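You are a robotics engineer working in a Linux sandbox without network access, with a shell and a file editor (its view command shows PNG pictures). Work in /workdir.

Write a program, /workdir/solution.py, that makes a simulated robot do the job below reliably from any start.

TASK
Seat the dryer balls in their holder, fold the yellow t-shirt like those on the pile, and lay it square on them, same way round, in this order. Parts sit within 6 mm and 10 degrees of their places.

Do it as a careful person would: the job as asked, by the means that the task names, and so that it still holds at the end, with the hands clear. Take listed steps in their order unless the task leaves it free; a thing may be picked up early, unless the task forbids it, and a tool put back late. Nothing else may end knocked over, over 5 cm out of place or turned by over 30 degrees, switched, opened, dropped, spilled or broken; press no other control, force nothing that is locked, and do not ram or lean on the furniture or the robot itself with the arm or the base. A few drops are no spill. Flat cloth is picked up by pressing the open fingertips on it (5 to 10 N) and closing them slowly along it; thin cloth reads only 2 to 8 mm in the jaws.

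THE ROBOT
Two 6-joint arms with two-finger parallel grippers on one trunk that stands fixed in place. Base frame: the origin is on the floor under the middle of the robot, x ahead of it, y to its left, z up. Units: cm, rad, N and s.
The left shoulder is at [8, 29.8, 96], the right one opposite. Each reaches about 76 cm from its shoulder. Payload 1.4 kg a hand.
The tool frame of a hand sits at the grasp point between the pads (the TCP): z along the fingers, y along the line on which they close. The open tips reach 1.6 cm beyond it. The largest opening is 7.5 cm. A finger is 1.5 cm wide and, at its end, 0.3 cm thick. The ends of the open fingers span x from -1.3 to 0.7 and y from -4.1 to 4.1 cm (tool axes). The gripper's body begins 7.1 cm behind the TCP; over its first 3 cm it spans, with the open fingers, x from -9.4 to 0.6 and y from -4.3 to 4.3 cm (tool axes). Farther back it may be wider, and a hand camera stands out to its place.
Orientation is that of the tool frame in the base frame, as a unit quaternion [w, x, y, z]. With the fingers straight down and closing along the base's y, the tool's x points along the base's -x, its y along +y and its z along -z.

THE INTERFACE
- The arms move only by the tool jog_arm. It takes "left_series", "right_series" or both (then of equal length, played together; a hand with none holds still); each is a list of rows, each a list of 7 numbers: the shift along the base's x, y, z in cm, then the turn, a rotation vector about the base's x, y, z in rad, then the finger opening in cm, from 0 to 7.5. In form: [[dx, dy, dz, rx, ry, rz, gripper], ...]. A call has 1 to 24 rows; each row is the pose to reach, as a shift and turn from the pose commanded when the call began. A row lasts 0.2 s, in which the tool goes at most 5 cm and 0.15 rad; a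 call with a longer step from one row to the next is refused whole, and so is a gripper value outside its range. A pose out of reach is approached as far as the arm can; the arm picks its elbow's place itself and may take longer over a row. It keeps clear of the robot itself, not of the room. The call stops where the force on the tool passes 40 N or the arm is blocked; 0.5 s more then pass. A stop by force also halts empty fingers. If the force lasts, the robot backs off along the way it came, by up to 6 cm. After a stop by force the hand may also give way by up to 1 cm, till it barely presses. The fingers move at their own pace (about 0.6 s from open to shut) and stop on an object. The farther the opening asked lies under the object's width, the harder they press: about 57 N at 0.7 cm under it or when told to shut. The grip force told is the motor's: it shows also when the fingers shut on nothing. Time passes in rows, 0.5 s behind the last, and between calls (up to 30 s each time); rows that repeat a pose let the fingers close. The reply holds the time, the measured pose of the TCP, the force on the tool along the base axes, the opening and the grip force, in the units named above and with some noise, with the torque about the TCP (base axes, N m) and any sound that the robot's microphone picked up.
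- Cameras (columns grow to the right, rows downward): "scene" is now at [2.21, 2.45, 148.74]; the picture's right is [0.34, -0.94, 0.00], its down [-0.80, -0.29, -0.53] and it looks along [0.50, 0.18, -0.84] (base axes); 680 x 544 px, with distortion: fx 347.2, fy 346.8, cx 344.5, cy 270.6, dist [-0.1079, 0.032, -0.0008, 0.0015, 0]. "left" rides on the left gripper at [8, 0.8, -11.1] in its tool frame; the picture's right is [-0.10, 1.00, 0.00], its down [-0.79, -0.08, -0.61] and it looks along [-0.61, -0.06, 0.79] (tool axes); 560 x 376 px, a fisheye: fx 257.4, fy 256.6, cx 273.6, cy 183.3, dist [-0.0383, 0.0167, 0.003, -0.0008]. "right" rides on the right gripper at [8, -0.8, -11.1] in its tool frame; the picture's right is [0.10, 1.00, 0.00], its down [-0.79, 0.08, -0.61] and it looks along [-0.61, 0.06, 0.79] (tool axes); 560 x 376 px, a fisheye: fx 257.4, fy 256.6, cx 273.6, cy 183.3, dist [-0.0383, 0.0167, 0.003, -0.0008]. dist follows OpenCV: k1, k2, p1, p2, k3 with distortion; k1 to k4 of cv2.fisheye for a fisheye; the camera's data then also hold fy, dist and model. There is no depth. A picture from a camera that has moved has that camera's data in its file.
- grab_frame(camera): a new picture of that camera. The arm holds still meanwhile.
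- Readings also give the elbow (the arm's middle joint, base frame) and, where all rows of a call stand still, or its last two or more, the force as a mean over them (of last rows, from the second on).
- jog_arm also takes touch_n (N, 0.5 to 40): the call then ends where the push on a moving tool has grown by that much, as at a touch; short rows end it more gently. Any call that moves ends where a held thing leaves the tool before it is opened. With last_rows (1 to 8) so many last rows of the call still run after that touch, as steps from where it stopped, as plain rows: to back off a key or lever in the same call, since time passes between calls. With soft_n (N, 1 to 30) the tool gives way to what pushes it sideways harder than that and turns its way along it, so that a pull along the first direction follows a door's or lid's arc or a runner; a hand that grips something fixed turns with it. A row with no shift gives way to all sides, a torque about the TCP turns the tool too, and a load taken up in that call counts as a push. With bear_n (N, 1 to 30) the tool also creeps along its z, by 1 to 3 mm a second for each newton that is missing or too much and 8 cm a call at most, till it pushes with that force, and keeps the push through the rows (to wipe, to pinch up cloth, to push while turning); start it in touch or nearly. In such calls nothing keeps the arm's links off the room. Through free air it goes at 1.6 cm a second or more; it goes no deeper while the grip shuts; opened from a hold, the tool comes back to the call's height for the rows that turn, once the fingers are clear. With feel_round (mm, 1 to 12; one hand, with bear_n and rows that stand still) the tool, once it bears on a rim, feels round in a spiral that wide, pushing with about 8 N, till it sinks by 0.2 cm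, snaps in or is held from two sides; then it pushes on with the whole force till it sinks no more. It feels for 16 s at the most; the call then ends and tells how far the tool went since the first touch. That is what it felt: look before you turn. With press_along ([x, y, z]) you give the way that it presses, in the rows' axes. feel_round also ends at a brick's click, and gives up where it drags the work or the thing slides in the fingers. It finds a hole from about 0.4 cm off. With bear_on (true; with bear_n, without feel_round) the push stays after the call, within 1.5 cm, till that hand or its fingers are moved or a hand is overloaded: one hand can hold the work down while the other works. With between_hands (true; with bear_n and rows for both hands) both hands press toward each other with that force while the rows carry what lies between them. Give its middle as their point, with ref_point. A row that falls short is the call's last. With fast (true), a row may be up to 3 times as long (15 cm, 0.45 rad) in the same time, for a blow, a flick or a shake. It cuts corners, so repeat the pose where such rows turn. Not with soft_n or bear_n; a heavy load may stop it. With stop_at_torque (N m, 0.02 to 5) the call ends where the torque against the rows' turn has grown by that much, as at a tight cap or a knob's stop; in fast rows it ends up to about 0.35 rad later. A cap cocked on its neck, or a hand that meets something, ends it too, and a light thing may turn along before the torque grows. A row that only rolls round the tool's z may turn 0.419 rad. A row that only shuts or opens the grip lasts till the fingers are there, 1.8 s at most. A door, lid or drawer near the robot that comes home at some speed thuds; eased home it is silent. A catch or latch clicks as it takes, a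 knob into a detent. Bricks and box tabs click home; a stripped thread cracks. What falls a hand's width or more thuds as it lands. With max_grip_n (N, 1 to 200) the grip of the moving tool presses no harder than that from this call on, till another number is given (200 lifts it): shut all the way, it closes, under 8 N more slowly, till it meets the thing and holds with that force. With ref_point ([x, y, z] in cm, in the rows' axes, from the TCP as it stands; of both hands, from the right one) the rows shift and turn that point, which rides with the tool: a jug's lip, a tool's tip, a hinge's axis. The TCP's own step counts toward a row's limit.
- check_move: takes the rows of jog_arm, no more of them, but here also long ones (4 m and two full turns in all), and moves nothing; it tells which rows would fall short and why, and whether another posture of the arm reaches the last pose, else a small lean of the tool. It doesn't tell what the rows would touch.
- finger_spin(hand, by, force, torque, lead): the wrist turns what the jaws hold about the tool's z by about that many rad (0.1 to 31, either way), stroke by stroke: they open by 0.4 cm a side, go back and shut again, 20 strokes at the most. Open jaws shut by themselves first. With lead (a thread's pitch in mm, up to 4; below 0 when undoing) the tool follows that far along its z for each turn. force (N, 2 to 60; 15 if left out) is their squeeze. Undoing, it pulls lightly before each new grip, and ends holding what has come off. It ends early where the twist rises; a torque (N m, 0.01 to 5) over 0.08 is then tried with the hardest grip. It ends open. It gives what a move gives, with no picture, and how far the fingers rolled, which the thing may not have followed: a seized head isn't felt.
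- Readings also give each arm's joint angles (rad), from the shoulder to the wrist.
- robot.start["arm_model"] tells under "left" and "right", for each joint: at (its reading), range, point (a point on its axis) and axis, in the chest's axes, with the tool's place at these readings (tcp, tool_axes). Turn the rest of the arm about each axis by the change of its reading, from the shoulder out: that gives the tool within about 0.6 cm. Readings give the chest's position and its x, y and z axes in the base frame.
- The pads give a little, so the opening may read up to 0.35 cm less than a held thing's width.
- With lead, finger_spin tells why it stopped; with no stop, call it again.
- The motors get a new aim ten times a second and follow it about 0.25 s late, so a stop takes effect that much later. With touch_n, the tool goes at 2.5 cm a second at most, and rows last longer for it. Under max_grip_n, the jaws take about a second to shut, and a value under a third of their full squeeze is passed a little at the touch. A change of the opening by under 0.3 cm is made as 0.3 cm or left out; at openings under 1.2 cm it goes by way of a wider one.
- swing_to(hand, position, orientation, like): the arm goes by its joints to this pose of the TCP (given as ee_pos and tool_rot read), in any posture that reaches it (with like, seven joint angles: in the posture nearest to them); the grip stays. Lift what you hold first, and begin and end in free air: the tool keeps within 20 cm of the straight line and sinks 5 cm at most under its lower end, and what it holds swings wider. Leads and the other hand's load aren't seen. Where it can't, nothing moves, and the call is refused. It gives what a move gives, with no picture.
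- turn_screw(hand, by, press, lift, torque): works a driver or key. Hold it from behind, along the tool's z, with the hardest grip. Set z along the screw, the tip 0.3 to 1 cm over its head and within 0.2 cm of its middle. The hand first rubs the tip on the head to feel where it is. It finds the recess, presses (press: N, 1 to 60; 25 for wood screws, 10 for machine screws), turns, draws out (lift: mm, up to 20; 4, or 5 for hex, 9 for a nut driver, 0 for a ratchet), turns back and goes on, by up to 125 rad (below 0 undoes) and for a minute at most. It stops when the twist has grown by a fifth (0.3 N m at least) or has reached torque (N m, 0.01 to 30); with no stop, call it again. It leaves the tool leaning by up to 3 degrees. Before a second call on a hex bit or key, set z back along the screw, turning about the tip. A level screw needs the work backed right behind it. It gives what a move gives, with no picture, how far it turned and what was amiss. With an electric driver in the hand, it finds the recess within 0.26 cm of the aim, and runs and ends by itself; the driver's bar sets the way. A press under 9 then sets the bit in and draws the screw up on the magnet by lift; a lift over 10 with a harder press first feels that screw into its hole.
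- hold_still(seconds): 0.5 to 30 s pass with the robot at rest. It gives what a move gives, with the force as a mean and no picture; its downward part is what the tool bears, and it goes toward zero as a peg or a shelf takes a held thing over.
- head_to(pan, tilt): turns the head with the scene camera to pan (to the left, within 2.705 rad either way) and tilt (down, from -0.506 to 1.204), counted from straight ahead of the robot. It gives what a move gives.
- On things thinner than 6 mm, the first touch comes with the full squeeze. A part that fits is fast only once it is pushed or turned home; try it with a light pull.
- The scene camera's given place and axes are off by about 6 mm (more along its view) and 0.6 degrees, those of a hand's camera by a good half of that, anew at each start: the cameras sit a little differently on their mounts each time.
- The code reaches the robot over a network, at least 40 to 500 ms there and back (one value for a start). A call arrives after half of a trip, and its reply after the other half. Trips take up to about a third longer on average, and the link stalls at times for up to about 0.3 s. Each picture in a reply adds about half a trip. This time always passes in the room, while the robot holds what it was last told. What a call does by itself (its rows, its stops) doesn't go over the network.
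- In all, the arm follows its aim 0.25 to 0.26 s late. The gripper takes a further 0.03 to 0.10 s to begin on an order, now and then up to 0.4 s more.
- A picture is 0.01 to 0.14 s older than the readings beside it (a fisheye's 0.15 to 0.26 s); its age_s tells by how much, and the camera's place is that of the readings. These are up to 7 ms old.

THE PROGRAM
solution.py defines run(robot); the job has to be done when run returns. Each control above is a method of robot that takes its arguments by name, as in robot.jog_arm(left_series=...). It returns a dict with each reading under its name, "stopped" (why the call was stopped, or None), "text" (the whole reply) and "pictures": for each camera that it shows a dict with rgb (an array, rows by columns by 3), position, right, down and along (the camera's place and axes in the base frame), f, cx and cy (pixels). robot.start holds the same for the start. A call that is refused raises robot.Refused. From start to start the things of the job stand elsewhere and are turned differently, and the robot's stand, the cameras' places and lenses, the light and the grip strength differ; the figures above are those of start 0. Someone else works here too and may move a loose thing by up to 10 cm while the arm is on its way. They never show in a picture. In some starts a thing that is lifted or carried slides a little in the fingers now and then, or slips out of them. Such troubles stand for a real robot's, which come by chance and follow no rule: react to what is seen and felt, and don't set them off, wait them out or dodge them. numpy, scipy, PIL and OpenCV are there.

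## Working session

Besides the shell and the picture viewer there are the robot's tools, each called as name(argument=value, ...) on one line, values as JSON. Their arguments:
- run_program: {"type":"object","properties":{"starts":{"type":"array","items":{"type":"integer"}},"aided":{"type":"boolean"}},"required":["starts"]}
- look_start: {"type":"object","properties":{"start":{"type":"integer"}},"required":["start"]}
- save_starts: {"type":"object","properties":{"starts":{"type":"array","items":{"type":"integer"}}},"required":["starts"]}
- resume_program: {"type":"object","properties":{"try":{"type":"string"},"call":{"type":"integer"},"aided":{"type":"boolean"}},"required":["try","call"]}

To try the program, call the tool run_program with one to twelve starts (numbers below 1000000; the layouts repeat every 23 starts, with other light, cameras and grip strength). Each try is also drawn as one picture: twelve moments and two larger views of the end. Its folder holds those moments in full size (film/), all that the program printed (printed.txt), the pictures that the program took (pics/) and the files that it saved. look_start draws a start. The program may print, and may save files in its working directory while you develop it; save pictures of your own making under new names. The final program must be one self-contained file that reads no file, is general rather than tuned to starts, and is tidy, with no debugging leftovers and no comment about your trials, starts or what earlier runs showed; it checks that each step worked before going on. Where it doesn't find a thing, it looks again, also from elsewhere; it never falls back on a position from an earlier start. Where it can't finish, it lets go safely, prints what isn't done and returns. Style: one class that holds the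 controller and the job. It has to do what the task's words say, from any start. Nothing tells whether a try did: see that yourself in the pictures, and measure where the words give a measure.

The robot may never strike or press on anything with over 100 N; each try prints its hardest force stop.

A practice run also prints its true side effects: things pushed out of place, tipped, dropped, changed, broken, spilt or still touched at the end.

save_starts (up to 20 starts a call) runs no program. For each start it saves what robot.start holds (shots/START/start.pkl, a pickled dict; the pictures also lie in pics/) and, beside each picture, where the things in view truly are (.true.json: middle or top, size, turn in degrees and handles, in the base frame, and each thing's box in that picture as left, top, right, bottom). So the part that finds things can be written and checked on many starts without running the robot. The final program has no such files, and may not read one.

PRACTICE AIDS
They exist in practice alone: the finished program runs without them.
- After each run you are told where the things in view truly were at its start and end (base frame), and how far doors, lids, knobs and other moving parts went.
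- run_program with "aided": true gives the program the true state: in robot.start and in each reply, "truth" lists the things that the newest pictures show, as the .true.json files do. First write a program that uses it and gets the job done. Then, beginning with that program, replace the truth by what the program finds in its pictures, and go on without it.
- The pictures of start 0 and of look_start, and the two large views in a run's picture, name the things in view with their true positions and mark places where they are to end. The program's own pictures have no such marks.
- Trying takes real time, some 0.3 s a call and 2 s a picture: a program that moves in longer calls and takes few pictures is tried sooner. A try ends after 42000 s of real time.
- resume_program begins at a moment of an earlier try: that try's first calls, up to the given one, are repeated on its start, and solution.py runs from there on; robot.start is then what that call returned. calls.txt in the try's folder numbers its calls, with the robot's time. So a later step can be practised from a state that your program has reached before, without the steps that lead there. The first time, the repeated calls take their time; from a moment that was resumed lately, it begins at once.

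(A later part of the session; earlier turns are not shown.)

View /tmp/a.png

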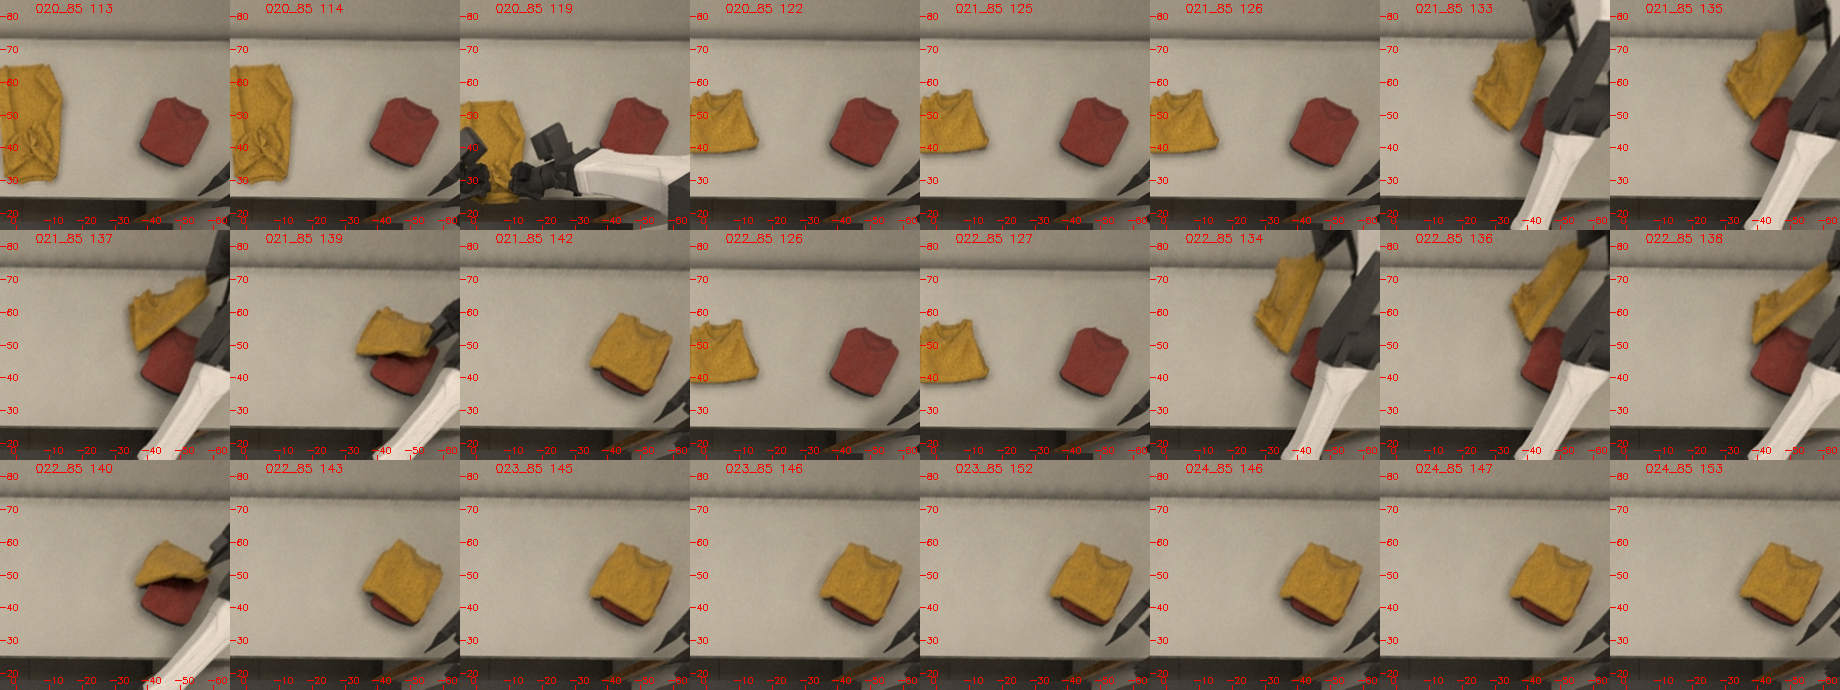

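```bash
cd /workdir; ls; wc -l src/*; cat src/a_head* src/b_move*
```

```text
build.py
dev
pics
runs
shots
solution.py
src
src_v1
src_v2
src_v3
src_v3b
src_v4a
start0
  275 src/a_head.py
  314 src/b_move.py
  335 src/c_see.py
  436 src/d_job.py
 1360 total
"""Seat the dryer balls, fold the yellow t-shirt and lay it on the pile.

Lengths are in cm and angles in degrees. Things are located with the scene camera; just before a
hand takes or sets down something, its own camera tells how far its readings are off at that place.
A hand's position is that of the middle of its fingertips.
"""
import itertools
from types import SimpleNamespace
import os, time, builtins  #DBG

import cv2
import numpy as np
from scipy import ndimage
from scipy.spatial import cKDTree
from scipy.spatial.transform import Rotation as Rot

HANDS = ('left', 'right')
SIDE = {'left': 1, 'right': -1}
OTHER = {'left': 'right', 'right': 'left'}
UP = np.array([0., 0., 1.])
TIP = np.array([-0.3, 0., 1.6])  # middle of the fingertips, tool axes
DOWN = Rot.from_matrix(np.diag([-1., 1., -1.]))
# Outer corners of the gripper's body and of its camera, from the fingertips.
BULK = np.array([[10, 0, -11.5], [-9.1, 4.3, -8.7], [-9.1, -4.3, -8.7], [0.9, 4.3, -8.7], [0.9, -4.3, -8.7]])
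# Spheres round a hand that must keep off the trunk's upper corner and the upper arm.
HAND_SPHERES = np.array([[-2.8, 0, -3], [8.5, 0, -13.4], [-4.4, 0, -8.1]])
HAND_RADII, TRUNK_CORNER, UPPER_ARM = (7.9, 4.2, 9.5), (14.3, 41, 84.3), (10.3, 30)
# Radii round the points that posture gives along an arm, which must keep off the other arm's.
ARM_RADII = np.array([8.2, 5.9, 4.8, 5.6, 4, 6.8, 5, 1.5, 3.9])
JOINT_RANGES = np.array([[-2.58, 3.01], [-1.53, 2.05], [0.035, 3.05],
                         [-1.535, 1.535], [0.035, 3.10], [-2.059, 2.059]])
HEAD_TILT = 0.95
# How far below a touch to aim for a press of some 6 N, by the distance from the shoulder.
PRESS_DEPTH = ((32, 46, 58, 63), (0.9, 1.3, 2.1, 2.6))

TABLE, TABLE_DEPTH = 74.0, 52.0
BALL_RADIUS, BALL_Z, SEATED_Z = 2.42, TABLE + 2.35, TABLE + 2.9
HOLDER_HALF, HOLDER_TOP = (10.0, 3.6), TABLE + 2.1
CUPS, CUP_RADIUS = np.array([[-6.4, 0], [0, 0], [6.4, 0]]), 2.55
BALL_GRIP, BALL_TO_TIP = 4.0, np.array([0, 0, 0.9])
PILE_TOP = TABLE + 4.1
# Half the outline of a folded shirt, from the collar round to the fold.
FOLDED_OUTLINE = [(8.9, 0), (9.3, 4.4), (8.3, 6), (7.2, 8), (5.8, 8.7), (2, 8.6), (-3, 8.2),
                  (-7.8, 8.2), (-8.8, 6.8), (-9.4, 3), (-9.6, 0)]
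# A spread shirt's outline without the sleeve: along the hem and one side, and from shoulder to neck.
BODY_OUTLINE = [(0, -7), (0, 13.5), (20, 14)], [(32.5, 13), (37.3, 5), (36.3, 2), (36.3, -2), (37.3, -5)]
SHIRT_WIDTH, SHIRT_LENGTH, SHIRT_AREA = 28.0, 37.5, 1095.0
FOLD_LINE = 8.1  # from the shirt's middle to a side's fold
OVERLAP = 2.0  # of the collar beyond the hem in a folded shirt
DRAWBAR = 13.0  # from the hand to where a half-lifted folded shirt drags
np.set_printoptions(precision=1, suppress=True, linewidth=170)  #DBG
_log = open('log.txt', 'a') if '_start' in os.getcwd() else None  #DBG
START = int(os.getcwd().split('_start')[1]) if '_start' in os.getcwd() else 0  #DBG
def note(*a): builtins.print(*[round(float(x), 2) if isinstance(x, (float, np.floating)) else x for x in a], file=_log, flush=True)  #DBG


def vec(*values):
    return np.array(values, float)


def at(point, z):
    return vec(point[0], point[1], z)


def level(points, z):
    """Points of the plane, raised to the height z."""
    return np.concatenate([points, np.broadcast_to(z, points.shape[:-1])[..., None]], -1)


def norm(v):
    return np.linalg.norm(v, axis=-1)


def unit(v):
    return v / np.maximum(norm(v), 1e-9)[..., None]


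def perp(u):
    return vec(-u[1], u[0])


def heading(u):
    return np.degrees(np.arctan2(u[1], u[0]))


def toward(angle):
    return vec(np.cos(np.radians(angle)), np.sin(np.radians(angle)))


def wrap(angle):
    return (angle + 180) % 360 - 180


def grid(half, step):
    """Offsets that fill a square, one a row."""
    line = np.arange(-half, half + step / 2, step)
    return np.stack(np.meshgrid(line, line), -1).reshape(-1, 2)


def placed(points, centre, yaw):
    """Points given along and across a thing, in the base frame."""
    u = toward(yaw)
    return centre + np.asarray(points, float) @ np.array([u, perp(u)])


def along_line(corners):
    """Points about 1 cm apart along a line of corners, and the direction of the line at each."""
    points, directions = [], []
    for a, b in zip(np.array(corners, float), np.array(corners[1:], float)):
        count = int(np.ceil(norm(b - a)))
        points += [a + (b - a) * (k + 0.5) / count for k in range(count)]
        directions += [unit(b - a)] * count
    return np.array(points), np.array(directions)


def arc(start, end, height, angles):
    """Places between start and end, with their heights, on a bow that is flatter than a circle."""
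    middle, radius = (start + end) / 2, (start - end) / 2
    return [(middle + radius * toward(t)[0], 0.8 + height * abs(radius) * toward(t)[1]) for t in angles]


def about_z(angle):
    return Rot.from_euler('z', angle, degrees=True)


def leaning(tilt, direction):
    """The turn that swings a hanging tool's tips out in the given direction."""
    return Rot.from_rotvec(at(-perp(toward(direction)), 0) * np.radians(tilt))


def orient(yaw, tilt=0.0):
    """Fingers down, closing across the direction yaw and tilted out along it."""
    return leaning(tilt, yaw) * about_z(yaw) * DOWN


def tilt_of(rot):
    return np.degrees(np.arccos(np.clip(-rot.apply(UP)[2], -1, 1)))


def shoulder(hand):
    return vec(6, 30 * SIDE[hand], 96)


def azimuth(hand, point):
    return heading(point[:2] - shoulder(hand)[:2])


def distance(hand, points):
    return norm(points[..., :2] - shoulder(hand)[:2])


def posture(hand, tip, rot):
    """The arm's margin to its limits (below zero: out of reach) and points along its body."""
    upper, fore = 26.4, 25.224
    axes, side, origin = rot.as_matrix(), SIDE[hand], shoulder(hand)
    wrist = tip - axes @ (TIP + vec(4.4, 0, 16.63)) - origin
    out = unit(at(wrist, 0))
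    across, z = at(perp(out), 0), axes[:, 2]
    pitch = np.arctan2(-z[2], z @ out)
    pitch += 2 * np.pi * (pitch < -2.0)
    radius, height = wrist @ out - 2 - 7.4 * np.cos(pitch), wrist[2] + 7.4 * np.sin(pitch)
    span = np.hypot(radius, height)
    if span > upper + fore - 0.05:
        return -1, None
    bend = np.arccos(np.clip((span ** 2 - upper ** 2 - fore ** 2) / (2 * upper * fore), -1, 1))
    lift = np.arctan2(radius, height) - np.arctan2(fore * np.sin(bend), upper + fore * np.cos(bend))
    zero = np.cross(across, UP * np.sin(pitch) - out * np.cos(pitch))
    joints = vec(-side * np.arctan2(out[1], out[0]), lift, bend + 0.2402,
                 pitch - lift - bend - 0.2402 + np.pi / 2,
                 np.pi / 2 + side * np.arcsin(np.clip(z @ across, -1, 1)),
                 -side * np.arctan2(np.cross(zero, -axes[:, 0]) @ z, -zero @ axes[:, 0]))
    margin = min(np.min(joints - JOINT_RANGES[:, 0]), np.min(JOINT_RANGES[:, 1] - joints),
                 (upper + fore - span) / 25)
    elbow = origin + out * (2 + upper * np.sin(lift)) + UP * upper * np.cos(lift)
    forearm = origin + out * (2 + radius) + UP * height - elbow
    body = [elbow + forearm * k for k in (0, 0.25, 0.5, 0.75, 1)]
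    body += [tip + axes @ k for k in ([-4.5, 0, -17.5], [-3, 0, -10], [8, 0, -12], [0, 0, -3])]
    return margin, np.array(body)


def trunk_gap(tip, rot):
    """How far a hand stays from the robot's trunk and upper arms."""
    centres = abs(tip + rot.apply(HAND_SPHERES))
    gaps = np.minimum(norm(np.maximum(centres - TRUNK_CORNER, 0)), norm(centres[:, :2] - UPPER_ARM))
    return np.min(gaps - HAND_RADII)


def within_reach(hand, tip, rot):
    """The orientation, tilted away from the shoulder as little as reach needs; else None."""
    best, found = 0.03, None
    for tilt in range(0, 110, 3):
        tilted = leaning(tilt, azimuth(hand, tip)) * rot
        margin = posture(hand, tip, tilted)[0]
        if margin > 0.1:
            return tilted
        if margin > best + 0.004:
            best, found = margin, tilted
    return found


def towing_path(start, first, goal, last, allowed):
    """Points and headings for a hand that tows a thing, turning it from heading first to last.

    The thing's tail follows a curve, as wide as the points that are allowed to the hand permit.
    """
    t = np.linspace(0, 1, 400)[:, None]
    begin, end = start - DRAWBAR * toward(first), goal - DRAWBAR * toward(last)
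    for bend in np.array([0.4, 0.32, 0.24, 0.17, 0.1, 0.05]) * norm(end - begin):
        tail = ((1 - t) ** 3 * begin + 3 * t * (1 - t) ** 2 * (begin + 0.2 * norm(end - begin) * toward(first))
                + 3 * t * t * (1 - t) * (end - bend * toward(last)) + t ** 3 * end)
        ahead = unit(np.gradient(tail, axis=0))
        points = tail + DRAWBAR * ahead
        if allowed(points).all():
            break
    gone = np.r_[0, np.cumsum(norm(np.diff(points, axis=0)))]
    picks = np.searchsorted(gone, np.linspace(0, gone[-1] - 1e-6, 11))
    note('  tow bend', bend, 'ok', allowed(points).all(), 'len', gone[-1], 'max x', points[:, 0].max(), 'r', distance('right', points).max())  #DBG
    return points[picks], heading(ahead[picks].T), gone[picks]


def project(picture, points):
    """Pixel positions of points in the base frame."""
    rays = np.asarray(points, float) - picture['position']
    x, y, z = (rays @ picture[axis] for axis in ('right', 'down', 'along'))
    k = picture['dist']
    if picture['model'] == 'fisheye':
        radius = np.maximum(np.hypot(x, y), 1e-9)
        angle = np.arctan2(radius, z)
        scale = angle * np.polyval([k[3], k[2], k[1], k[0], 1], angle ** 2) / radius
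        u, v = x * scale, y * scale
    else:
        x, y = x / np.maximum(z, 1e-3), y / np.maximum(z, 1e-3)
        r2 = x * x + y * y
        scale = np.polyval([k[4], k[1], k[0], 1], r2)
        u = x * scale + 2 * k[2] * x * y + k[3] * (r2 + 2 * x * x)
        v = y * scale + k[2] * (r2 + 2 * y * y) + 2 * k[3] * x * y
    return np.stack([u * picture['f'] + picture['cx'], v * picture['fy'] + picture['cy']], -1)


def sample(picture, layer, points):
    """What a layer of the picture holds where the points appear; NaN outside the picture."""
    pixels = project(picture, points)
    flat = pixels.reshape(-1, 2).astype(np.float32)
    padded = np.resize(flat, (len(flat) // 1000 + 1, 1000, 2))
    values = cv2.remap(picture[layer], padded, None, cv2.INTER_LINEAR, borderValue=(np.nan,) * 4)
    depth = picture[layer].shape[2:]
    return values.reshape(-1, *depth)[:len(flat)].reshape(*pixels.shape[:-1], *depth)


def develop(picture, hidden=None):
    """Adds colour layers, taken relative to the table's grey so that the light drops out."""
    log = np.log(cv2.GaussianBlur(picture['rgb'].astype(np.float32), (0, 0), 0.6) + 6)
    colour = np.dstack([log[..., 0] - log[..., 1], log[..., 1] - log[..., 2], log[..., 1]])
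    grey = (abs(colour[..., 0] - 0.05) < 0.2) & (abs(colour[..., 1] - 0.1) < 0.25)
    if grey.any():
        grey &= colour[..., 2] >= np.percentile(colour[..., 2][grey], 60)
        colour -= np.median(colour[grey], 0)
    red, yellow, _ = np.moveaxis(colour, -1, 0)
    layers = {
        'colour': colour,
        'yellow': (yellow > 0.4) & (red < 0.65 * yellow) & (red > -0.1),
        'wood': np.clip((red - 0.06) / 0.16, 0, 1) * (yellow < 1.5 * red) * (yellow > 0.35 * red),
        'red': np.clip((red - 0.15) / 0.4, 0, 1) * (yellow < 0.4 * red)}
    for name, layer in layers.items():
        layers[name] = layer.astype(np.float32)
        if hidden is not None:
            layers[name][hidden] = np.nan
    return {**picture, **layers}


def from_above(picture, layer, low, high, z, step):
    """A layer redrawn as seen from above on the level z, and the place of each of its cells."""
    xy = np.stack(np.meshgrid(np.arange(low[0], high[0], step), np.arange(low[1], high[1], step),
                              indexing='ij'), -1)
    return sample(picture, layer, level(xy, z)), xy

class LaundryJob:
    """The robot's controller and the job it does."""

    def __init__(self, robot):
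        self.robot, self.now = robot, robot.start
        self.aim = {hand: (self.tip(hand), self.rot(hand), min(self.opening(hand), 7.5)) for hand in HANDS}
        self.sag = {hand: np.zeros(3) for hand in HANDS}  # reading less command
        self.shift = {}  # for each hand: reading less place in the scene picture
        self.wide = set()  # hands that rest far out to the side
        self.obstacles = np.empty((0, 3))
        self.scene = self.edge = self.holder = self.pile = self.shirt = self.lane = self.hem = self.front = None
        self.t0 = time.time()  #DBG

    # ------------------------------------------------------------------ moving

    def rot(self, hand):
        return Rot.from_quat(np.roll(self.now[hand + '_tool_rot'], -1))

    def tip(self, hand):
        return self.now[hand + '_ee_pos'] + self.rot(hand).apply(TIP)

    def opening(self, hand):
        return self.now[hand + '_opening']

    def shift_of(self, hand):
        """The hand's known offset from the scene picture, or else the other hand's."""
        return self.shift.get(hand, next(iter(self.shift.values()), np.zeros(2)))

    def learn_shift(self, hand, seen):
        self.shift[hand] = 0.4 * self.shift.get(hand, seen) + 0.6 * seen

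    def series(self, poses):
        """The rows of jog_arm for each hand's poses."""
        rows = {hand + '_series': [] for hand in poses}
        for hand, path in poses.items():
            origin, turn = self.aim[hand][0] - self.aim[hand][1].apply(TIP), np.zeros(3)
            for tip, rot, grip in path:
                short = (rot * self.aim[hand][1].inv()).as_rotvec()
                turn = min(short, short - 2 * np.pi * unit(short), key=lambda way: norm(way - turn))
                rows[hand + '_series'].append(np.r_[tip - rot.apply(TIP) - origin, turn, grip].tolist())
        return rows

    def steps(self, paths, speed):
        """The way points, cut into steps that fit a row and keep the hands in time."""
        poses = {hand: [self.aim[hand]] for hand in paths}
        for stage in zip(*paths.values()):
            legs, count = {}, 1
            for hand, (tip, rot, grip, *pace) in zip(paths, stage):
                start = poses[hand][-1]
                way = np.zeros(3) if tip is None else tip - self.sag[hand] - start[0]
                turn = np.zeros(3) if rot is None else (rot * start[1].inv()).as_rotvec()
                legs[hand] = start, way, turn, start[2] if grip is None else grip
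                count = max(count, int(np.ceil(max(norm(way) / min(speed, *pace, 4.7), norm(turn) / 0.14))))
            for hand, (start, way, turn, grip) in legs.items():
                poses[hand] += [(start[0] + way * k, Rot.from_rotvec(turn * k) * start[1], grip)
                                for k in np.arange(1, count + 1) / count]
< truncated lines 352-367 >
...r hand, path in part.items()})
            poses = {hand: path[done:] for hand, path in poses.items()}
            if stopped or any('reach' in key for key in self.now):
                note('  STOPPED', self.now['t'], stopped, [(k, v) for k, v in self.now.items() if 'reach' in k], [self.tip(h) for h in paths])  #DBG
                for hand in paths:
                    self.aim[hand] = (self.tip(hand) - self.sag[hand], self.rot(hand), self.aim[hand][2])
                if stopped and 'left the' not in stopped:
                    return False
                poses = self.steps({hand: [(tip + self.sag[hand], rot, grip) for tip, rot, grip in path]
                                    for hand, path in poses.items()}, 4.7)
        for hand in paths if free else ():
            tip, rot, grip = self.aim[hand]
            self.sag[hand] = self.tip(hand) - tip
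            if (self.rot(hand) * rot.inv()).magnitude() > 0.1:
                note('  ROT OFF', hand, (self.rot(hand) * rot.inv()).magnitude())  #DBG
                self.aim[hand] = (tip, self.rot(hand), grip)
        return True

    @staticmethod
    def pose(hand, tip, rot, opening=None, *speed):
        """A way point that is tilted further where reach needs it, and clear of the trunk."""
        tilted = within_reach(hand, tip, rot) if posture(hand, tip, rot)[0] < 0.03 else None
        rot = rot if tilted is None else tilted
        return (tip + vec(max(0, 1.3 - trunk_gap(tip, rot)), 0, 0), rot, opening, *speed)

    def travel(self, hand, tip, rot, opening=None, start=None):
        """Way points round the shoulder to a pose in the air, which keep the wrist off its stop."""
        first, last = (vec(azimuth(hand, point), distance(hand, point), point[2],
                           *(about_z(-azimuth(hand, point)) * turned * DOWN.inv()).as_rotvec())
                       for point, turned, *_ in (start or self.aim[hand], (tip, rot)))
        points = []
        for angle, radius, z, *turn in first + np.outer([1 / 3, 2 / 3], last - first):
            between = at(shoulder(hand)[:2] + max(radius, 24) * toward(angle), max(z, min(max(first[2], last[2]), 90)))
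            points.append(self.pose(hand, between, about_z(angle) * Rot.from_rotvec(turn) * DOWN))
        return points + [self.pose(hand, tip, rot, opening)]

    def park(self, *hands):
        """Lifts the hands and takes them out of the scene camera's way; one by one if they meet."""
        for group in [hands] + [[hand] for hand in hands * 2]:
            paths = {}
            for hand in group:
                rest = vec(12, 48 * SIDE[hand], 100) if hand in self.wide else vec(19, 42 * SIDE[hand], 100)
                if norm(self.tip(hand) - rest) > 4:
                    lifted = self.pose(hand, at(self.tip(hand), max(self.tip(hand)[2], 86)), self.aim[hand][1])
                    paths[hand] = [lifted] + self.travel(hand, rest, orient(azimuth(hand, rest), 9), start=lifted)
            if paths:
                if group is not hands: note('  PARK AGAIN', group, self.tip(group[0]))  #DBG
                self.move(paths)

    def room(self, points):
        """How far the points lie from the holder and the pile."""
        return cKDTree(self.obstacles[:, :2]).query(points)[0]

    def headroom(self, tip, rot):
        """How far the gripper's body and camera stay above the table and what stands on it."""
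        corners = tip + rot.apply(BULK)
        near = norm(corners[:, None, :2] - self.obstacles[:, :2]) < 3
        return np.min(corners[:, 2] - np.max(near * self.obstacles[:, 2], axis=1, initial=TABLE))

    def clear_pose(self, hand, tip, rot, *speed):
        """A way point that is in reach, raised where the gripper's bulk needs it."""
        rise = max(0, 1.2 - self.headroom(*self.pose(hand, tip, rot)[:2]))
        return self.pose(hand, tip + rise * UP, rot, None, *speed)

    def stances(self, hand, tips, yaw, turns, span):
        """Ways to hold a hand along the tips, each as cost, orientations and points on the arm.

        tips[1] is where it takes hold; turns tells how the held thing has turned at each tip.
        """
        found = []
        tilts = (0, 10, 20, 28, 36, 43) + (50,) * bool(tips[1][2] > TABLE + 2)
        for swing, tilt in itertools.product(range(-span, span + 1, 15), tilts):
            first = orient(yaw + swing, tilt)
            if posture(hand, tips[1], first)[0] < 0.04 or trunk_gap(tips[1], first) < 1:
                continue
            rots = [first if k == 1 else within_reach(hand, tip, turn * first)
                    for k, (tip, turn) in enumerate(zip(tips, turns))]
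            if all(rot is not None for rot in rots):
                margins, bodies = zip(*(posture(hand, *pose) for pose in zip(tips, rots)))
                low = np.maximum(0, 1.2 - vec(*map(self.headroom, tips, rots)))
                cost = abs(swing) + (0.04 if tips[1][2] < TABLE + 1 else 0.01) * tilt ** 2
                cost += 300 * max(0, 0.1 - min(margins)) + 40 * low[1] + 12 * low.max()
                found.append((cost, rots, np.array(bodies)))
        return found

    def choose_stance(self, tips, yaws, turns, span):
        """The best orientations along each hand's tips that are in reach and keep the arms apart."""
        ranked = []
        for choice in itertools.product(*(self.stances(h, tips[h], yaws[h], turns, span) for h in tips)):
            apart = norm(choice[0][2][:, :, None] - choice[-1][2][:, None]) - ARM_RADII[:, None] - ARM_RADII
            gap = apart.min() if len(choice) == 2 else 99
            ranked.append((sum(stance[0] for stance in choice) + 15 * max(0, 4.5 - gap), gap, choice))
        narrowest = -1
        for cost, gap, choice in sorted(ranked, key=lambda entry: entry[0]):
            if gap < narrowest:
                continue
            rots = {hand: stance[1] for hand, stance in zip(tips, choice)}
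            ways = {h: self.travel(h, tips[h][0], rots[h][0])
                    + [self.pose(h, *pose) for pose in zip(tips[h][1:], rots[h][1:])] for h in tips}
            rows = self.series({h: [(*pose[:2], 4) for pose in way] for h, way in ways.items()})
            verdict = self.robot.check_move(**rows)['text']
            if 'short' not in verdict:
                note('  stance', [(round(heading(-r[1].apply([1, 0, 0]))), round(tilt_of(r[1])), round(tilt_of(r[-2]))) for r in rots.values()], 'gap', gap, 'cost', cost)  #DBG
                return rots
            note('   refused, gap', gap, 'cost', cost, verdict[:300])  #DBG
            narrowest = gap + 0.5 if len(choice) == 2 else 0
        note('  NO STANCE', [t[1] for t in tips.values()])  #DBG
        return None

    # ------------------------------------------------------------------ handling cloth

    def plan(self, routes, yaws, turns, span):
        """Each hand's tips and orientations along its route, with a pose in the air at either end."""
        tips = {hand: np.array([route[0] + 8 * UP, *route, route[-1] + 7 * UP]) + at(self.shift_of(hand), 0)
                for hand, route in routes.items()}
        turns = turns or [Rot.identity()] * len(routes[next(iter(routes))])
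        return tips, self.choose_stance(tips, yaws, [turns[0], *turns, turns[-1]], span)

    def touch_down(self, hands, tips, rots, width):
        """Takes the open hands to their first spots and down, until each lags behind: it touches.

        Returns where they were sent last, or None if they did not get there.
        """
        tilts = {hand: tilt_of(rots[hand][1]) for hand in hands}
        self.move({hand: self.travel(hand, tips[hand][0], rots[hand][0], width)
                   + [(tips[hand][1] + (3 + 0.03 * tilts[hand]) * UP, rots[hand][1], width, 3.5)]
                   for hand in hands})
        if max(norm(self.tip(hand) - tips[hand][1] - 3 * UP) for hand in hands) > 4:
            note('  NOT THERE', [self.tip(h) for h in hands])  #DBG
            return None
        targets = {hand: tips[hand][1] + (0.03 * tilts[hand] - 0.6) * UP for hand in hands}
        self.move({hand: [(target + 1.4 * UP, None, None, 1.5), (target, None, None, 0.7)]
                   for hand, target in targets.items()}, free=False)
        for _ in range(4):
            hovering = [hand for hand in targets if self.tip(hand)[2] - targets[hand][2] < 0.5]
            if not hovering:
                break
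            targets.update({hand: targets[hand] - 0.8 * UP for hand in hovering})
            self.move({hand: [(targets[hand], None, None, 0.7)] for hand in hovering}, free=False)
        return targets

    def slide(self, spots, yaws, way, turn=0.0, z=TABLE, width=4.0):
        """Presses the open fingertips on the cloth at the spots, and slides and turns it on the level z."""
        tips, rots = self.plan({hand: [at(spot, z), at(spot + way, z)] for hand, spot in spots.items()},
                               yaws, [about_z(0), about_z(turn)], 30)
        note('SLIDE', spots, way, turn)  #DBG
        if rots and self.touch_down(spots, tips, rots, width):
            note('  touched', [(self.tip(h), self.now[h + '_contact_force']) for h in spots])  #DBG
            paths, goals, aims = {}, {hand: self.tip(hand) + at(way, 0) for hand in spots}, {}
            for hand, goal in goals.items():
                first, last = 0.8 * np.interp(distance(hand, tips[hand][1:3]), *PRESS_DEPTH)
                aims[hand] = goal - last * UP
                paths[hand] = [(self.tip(hand) - first * UP, None, None, 0.7), (aims[hand], rots[hand][2], None, 1.2)]
            for _ in range(3):
                self.move(paths, free=False)
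                lags = {hand: at(goal - self.tip(hand), 0) for hand, goal in goals.items()}
                note('  slid', lags, [(self.now[h + '_contact_force'], round(self.tip(h)[2], 1)) for h in spots])  #DBG
                if max(map(norm, lags.values())) < 0.6:
                    break
                aims = {hand: aims[hand] + np.clip(lags[hand], -2, 2) for hand in spots}
                paths = {hand: [(aim, None, None, 1.2)] for hand, aim in aims.items()}
            self.move({hand: [(goal + 0.3 * UP, None, None, 1), (goal + 2 * UP, None, None, 1.5),
                              (goal + 7 * UP, rots[hand][3], None)] for hand, goal in goals.items()})
        self.park(*spots)

    def pinch(self, spots, tips, rots, width, firmer=0.0):
        """Presses the open fingertips on the cloth at the spots and closes them along it.

        Returns by how much each hand had to be moved from its planned tip to get there.
        """
        targets = self.touch_down(spots, tips, rots, width)
        if targets is None:
            return {}
        paths, offsets = {}, {}
        for hand, spot in spots.items():
            seen, tilt = self.seen_shift(hand), tilt_of(rots[hand][1])
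            if seen is not None and tilt < 15:
                self.learn_shift(hand, seen)
            shift, out = self.shift_of(hand), unit(rots[hand][1].apply(UP)[:2])
            if seen is not None:  # the lower the camera is, the less it tells of distance
                shift = seen - np.interp(tilt, (25, 40), (0, 1)) * ((seen - shift) @ out) * out
            goal = spot[:2] + shift + 0.6 * min(1, tilt / 20) * out
            offsets[hand] = at(goal - tips[hand][1][:2], 0)
            skid = 0.015 * tilt * toward(azimuth(hand, goal))
            touch = at(targets[hand][:2] + goal - skid - self.tip(hand)[:2], self.tip(hand)[2])
            note('  touch', hand, self.tip(hand), 'target', targets[hand], 'goal', goal, self.now[hand + '_contact_force'])  #DBG
            pressed = touch - (np.interp(distance(hand, goal), *PRESS_DEPTH) + firmer) * UP
            paths[hand] = [(at(targets[hand], touch[2] + 1.2), None, None), (touch + 1.2 * UP, None, None, 1),
                           (touch + 0.4 * UP, None, None), (pressed + 0.3 * UP, None, None, 0.8)]
            closing = [gap for gap in width - 0.8 * np.arange(1, 4) if gap > 1.2] + [0, 0, 0]
            paths[hand] += [(pressed - 0.2 * (k % 2) * UP, None, gap) for k, gap in enumerate(closing)]
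        self.move(paths, free=False)
        for hand in spots: note('  closed', hand, self.now['t'], self.tip(hand), self.now[hand + '_contact_force'], self.opening(hand))  #DBG
        return offsets

    def holds_cloth(self, hands):
        return all(self.aim[hand][2] == 0 and 0.08 < self.opening(hand) < 2.5 for hand in hands)

    def take_hold(self, spots, tips, rots, width):
        """Pinches the cloth at the spots, deeper in it where that fails.

        Returns each hand's poses along the rest of its tips, or None if the cloth was not caught.
        """
        offsets = self.pinch(spots, tips, rots, width)
        missed = {hand: self.inside(spot, self.depth_in_shirt(spot[None])[0] + 0.6)
                  for hand, spot in spots.items() if not self.holds_cloth([hand])}
        if offsets and missed:
            self.move({hand: [(self.tip(hand) + 3 * UP, None, None, 1.5)] for hand in missed})
            offsets.update(self.pinch(missed, tips, rots, width, 0.5))
        if not self.holds_cloth(spots):
            self.release(spots)
            return None
        return {hand: list(zip(tips[hand][2:-1] + offsets[hand], rots[hand][2:-1])) for hand in spots}

    def grasp(self, routes, yaws, turns=None, width=3.5, span=30):
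        """Takes hold of the cloth at the start of each hand's route; returns what take_hold does."""
        tips, rots = self.plan(routes, yaws, turns, span)
        return rots and self.take_hold({hand: route[0][:2] for hand, route in routes.items()}, tips, rots, width)

    def draw(self, poses, first, last, speed, offset=(0, 0)):
        """Takes the cloth through a slice of the poses, moved by the offset; tells if it is still held."""
        paths = {hand: [self.clear_pose(hand, tip + at(offset, 0), rot) for tip, rot in path[first:last]]
                 for hand, path in poses.items()}
        for path in paths.values() if last is None else ():
            path[-1] += (0.7 * speed,)
        held = self.move(paths, speed, free=False) and self.holds_cloth(poses)
        note('  drawn', held, self.now['t'], [(self.tip(h), self.opening(h), self.now[h + '_contact_force']) for h in poses])  #DBG
        return held

    def release(self, hands, away=(0, 0), apart=0.0):
        """Lets go of the cloth and parks the hands, which first move that way and apart as they rise."""
        paths = {}
        for hand in hands:
            tip, rot = self.aim[hand][0] + self.sag[hand], self.aim[hand][1]
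            tip[2] = max(tip[2], self.tip(hand)[2] - 0.2)
            aside = vec(away[0], away[1] + SIDE[hand] * apart, 0)
            paths[hand] = [(tip + 0.2 * k * UP, None, 3.0) for k in (1, 2, 3)]
            paths[hand] += [self.clear_pose(hand, tip + rise * UP + aside, rot, pace)
                            for rise, pace in ((2, 2), (7, 3.5))]
        self.move(paths)
        self.park(*hands)
```

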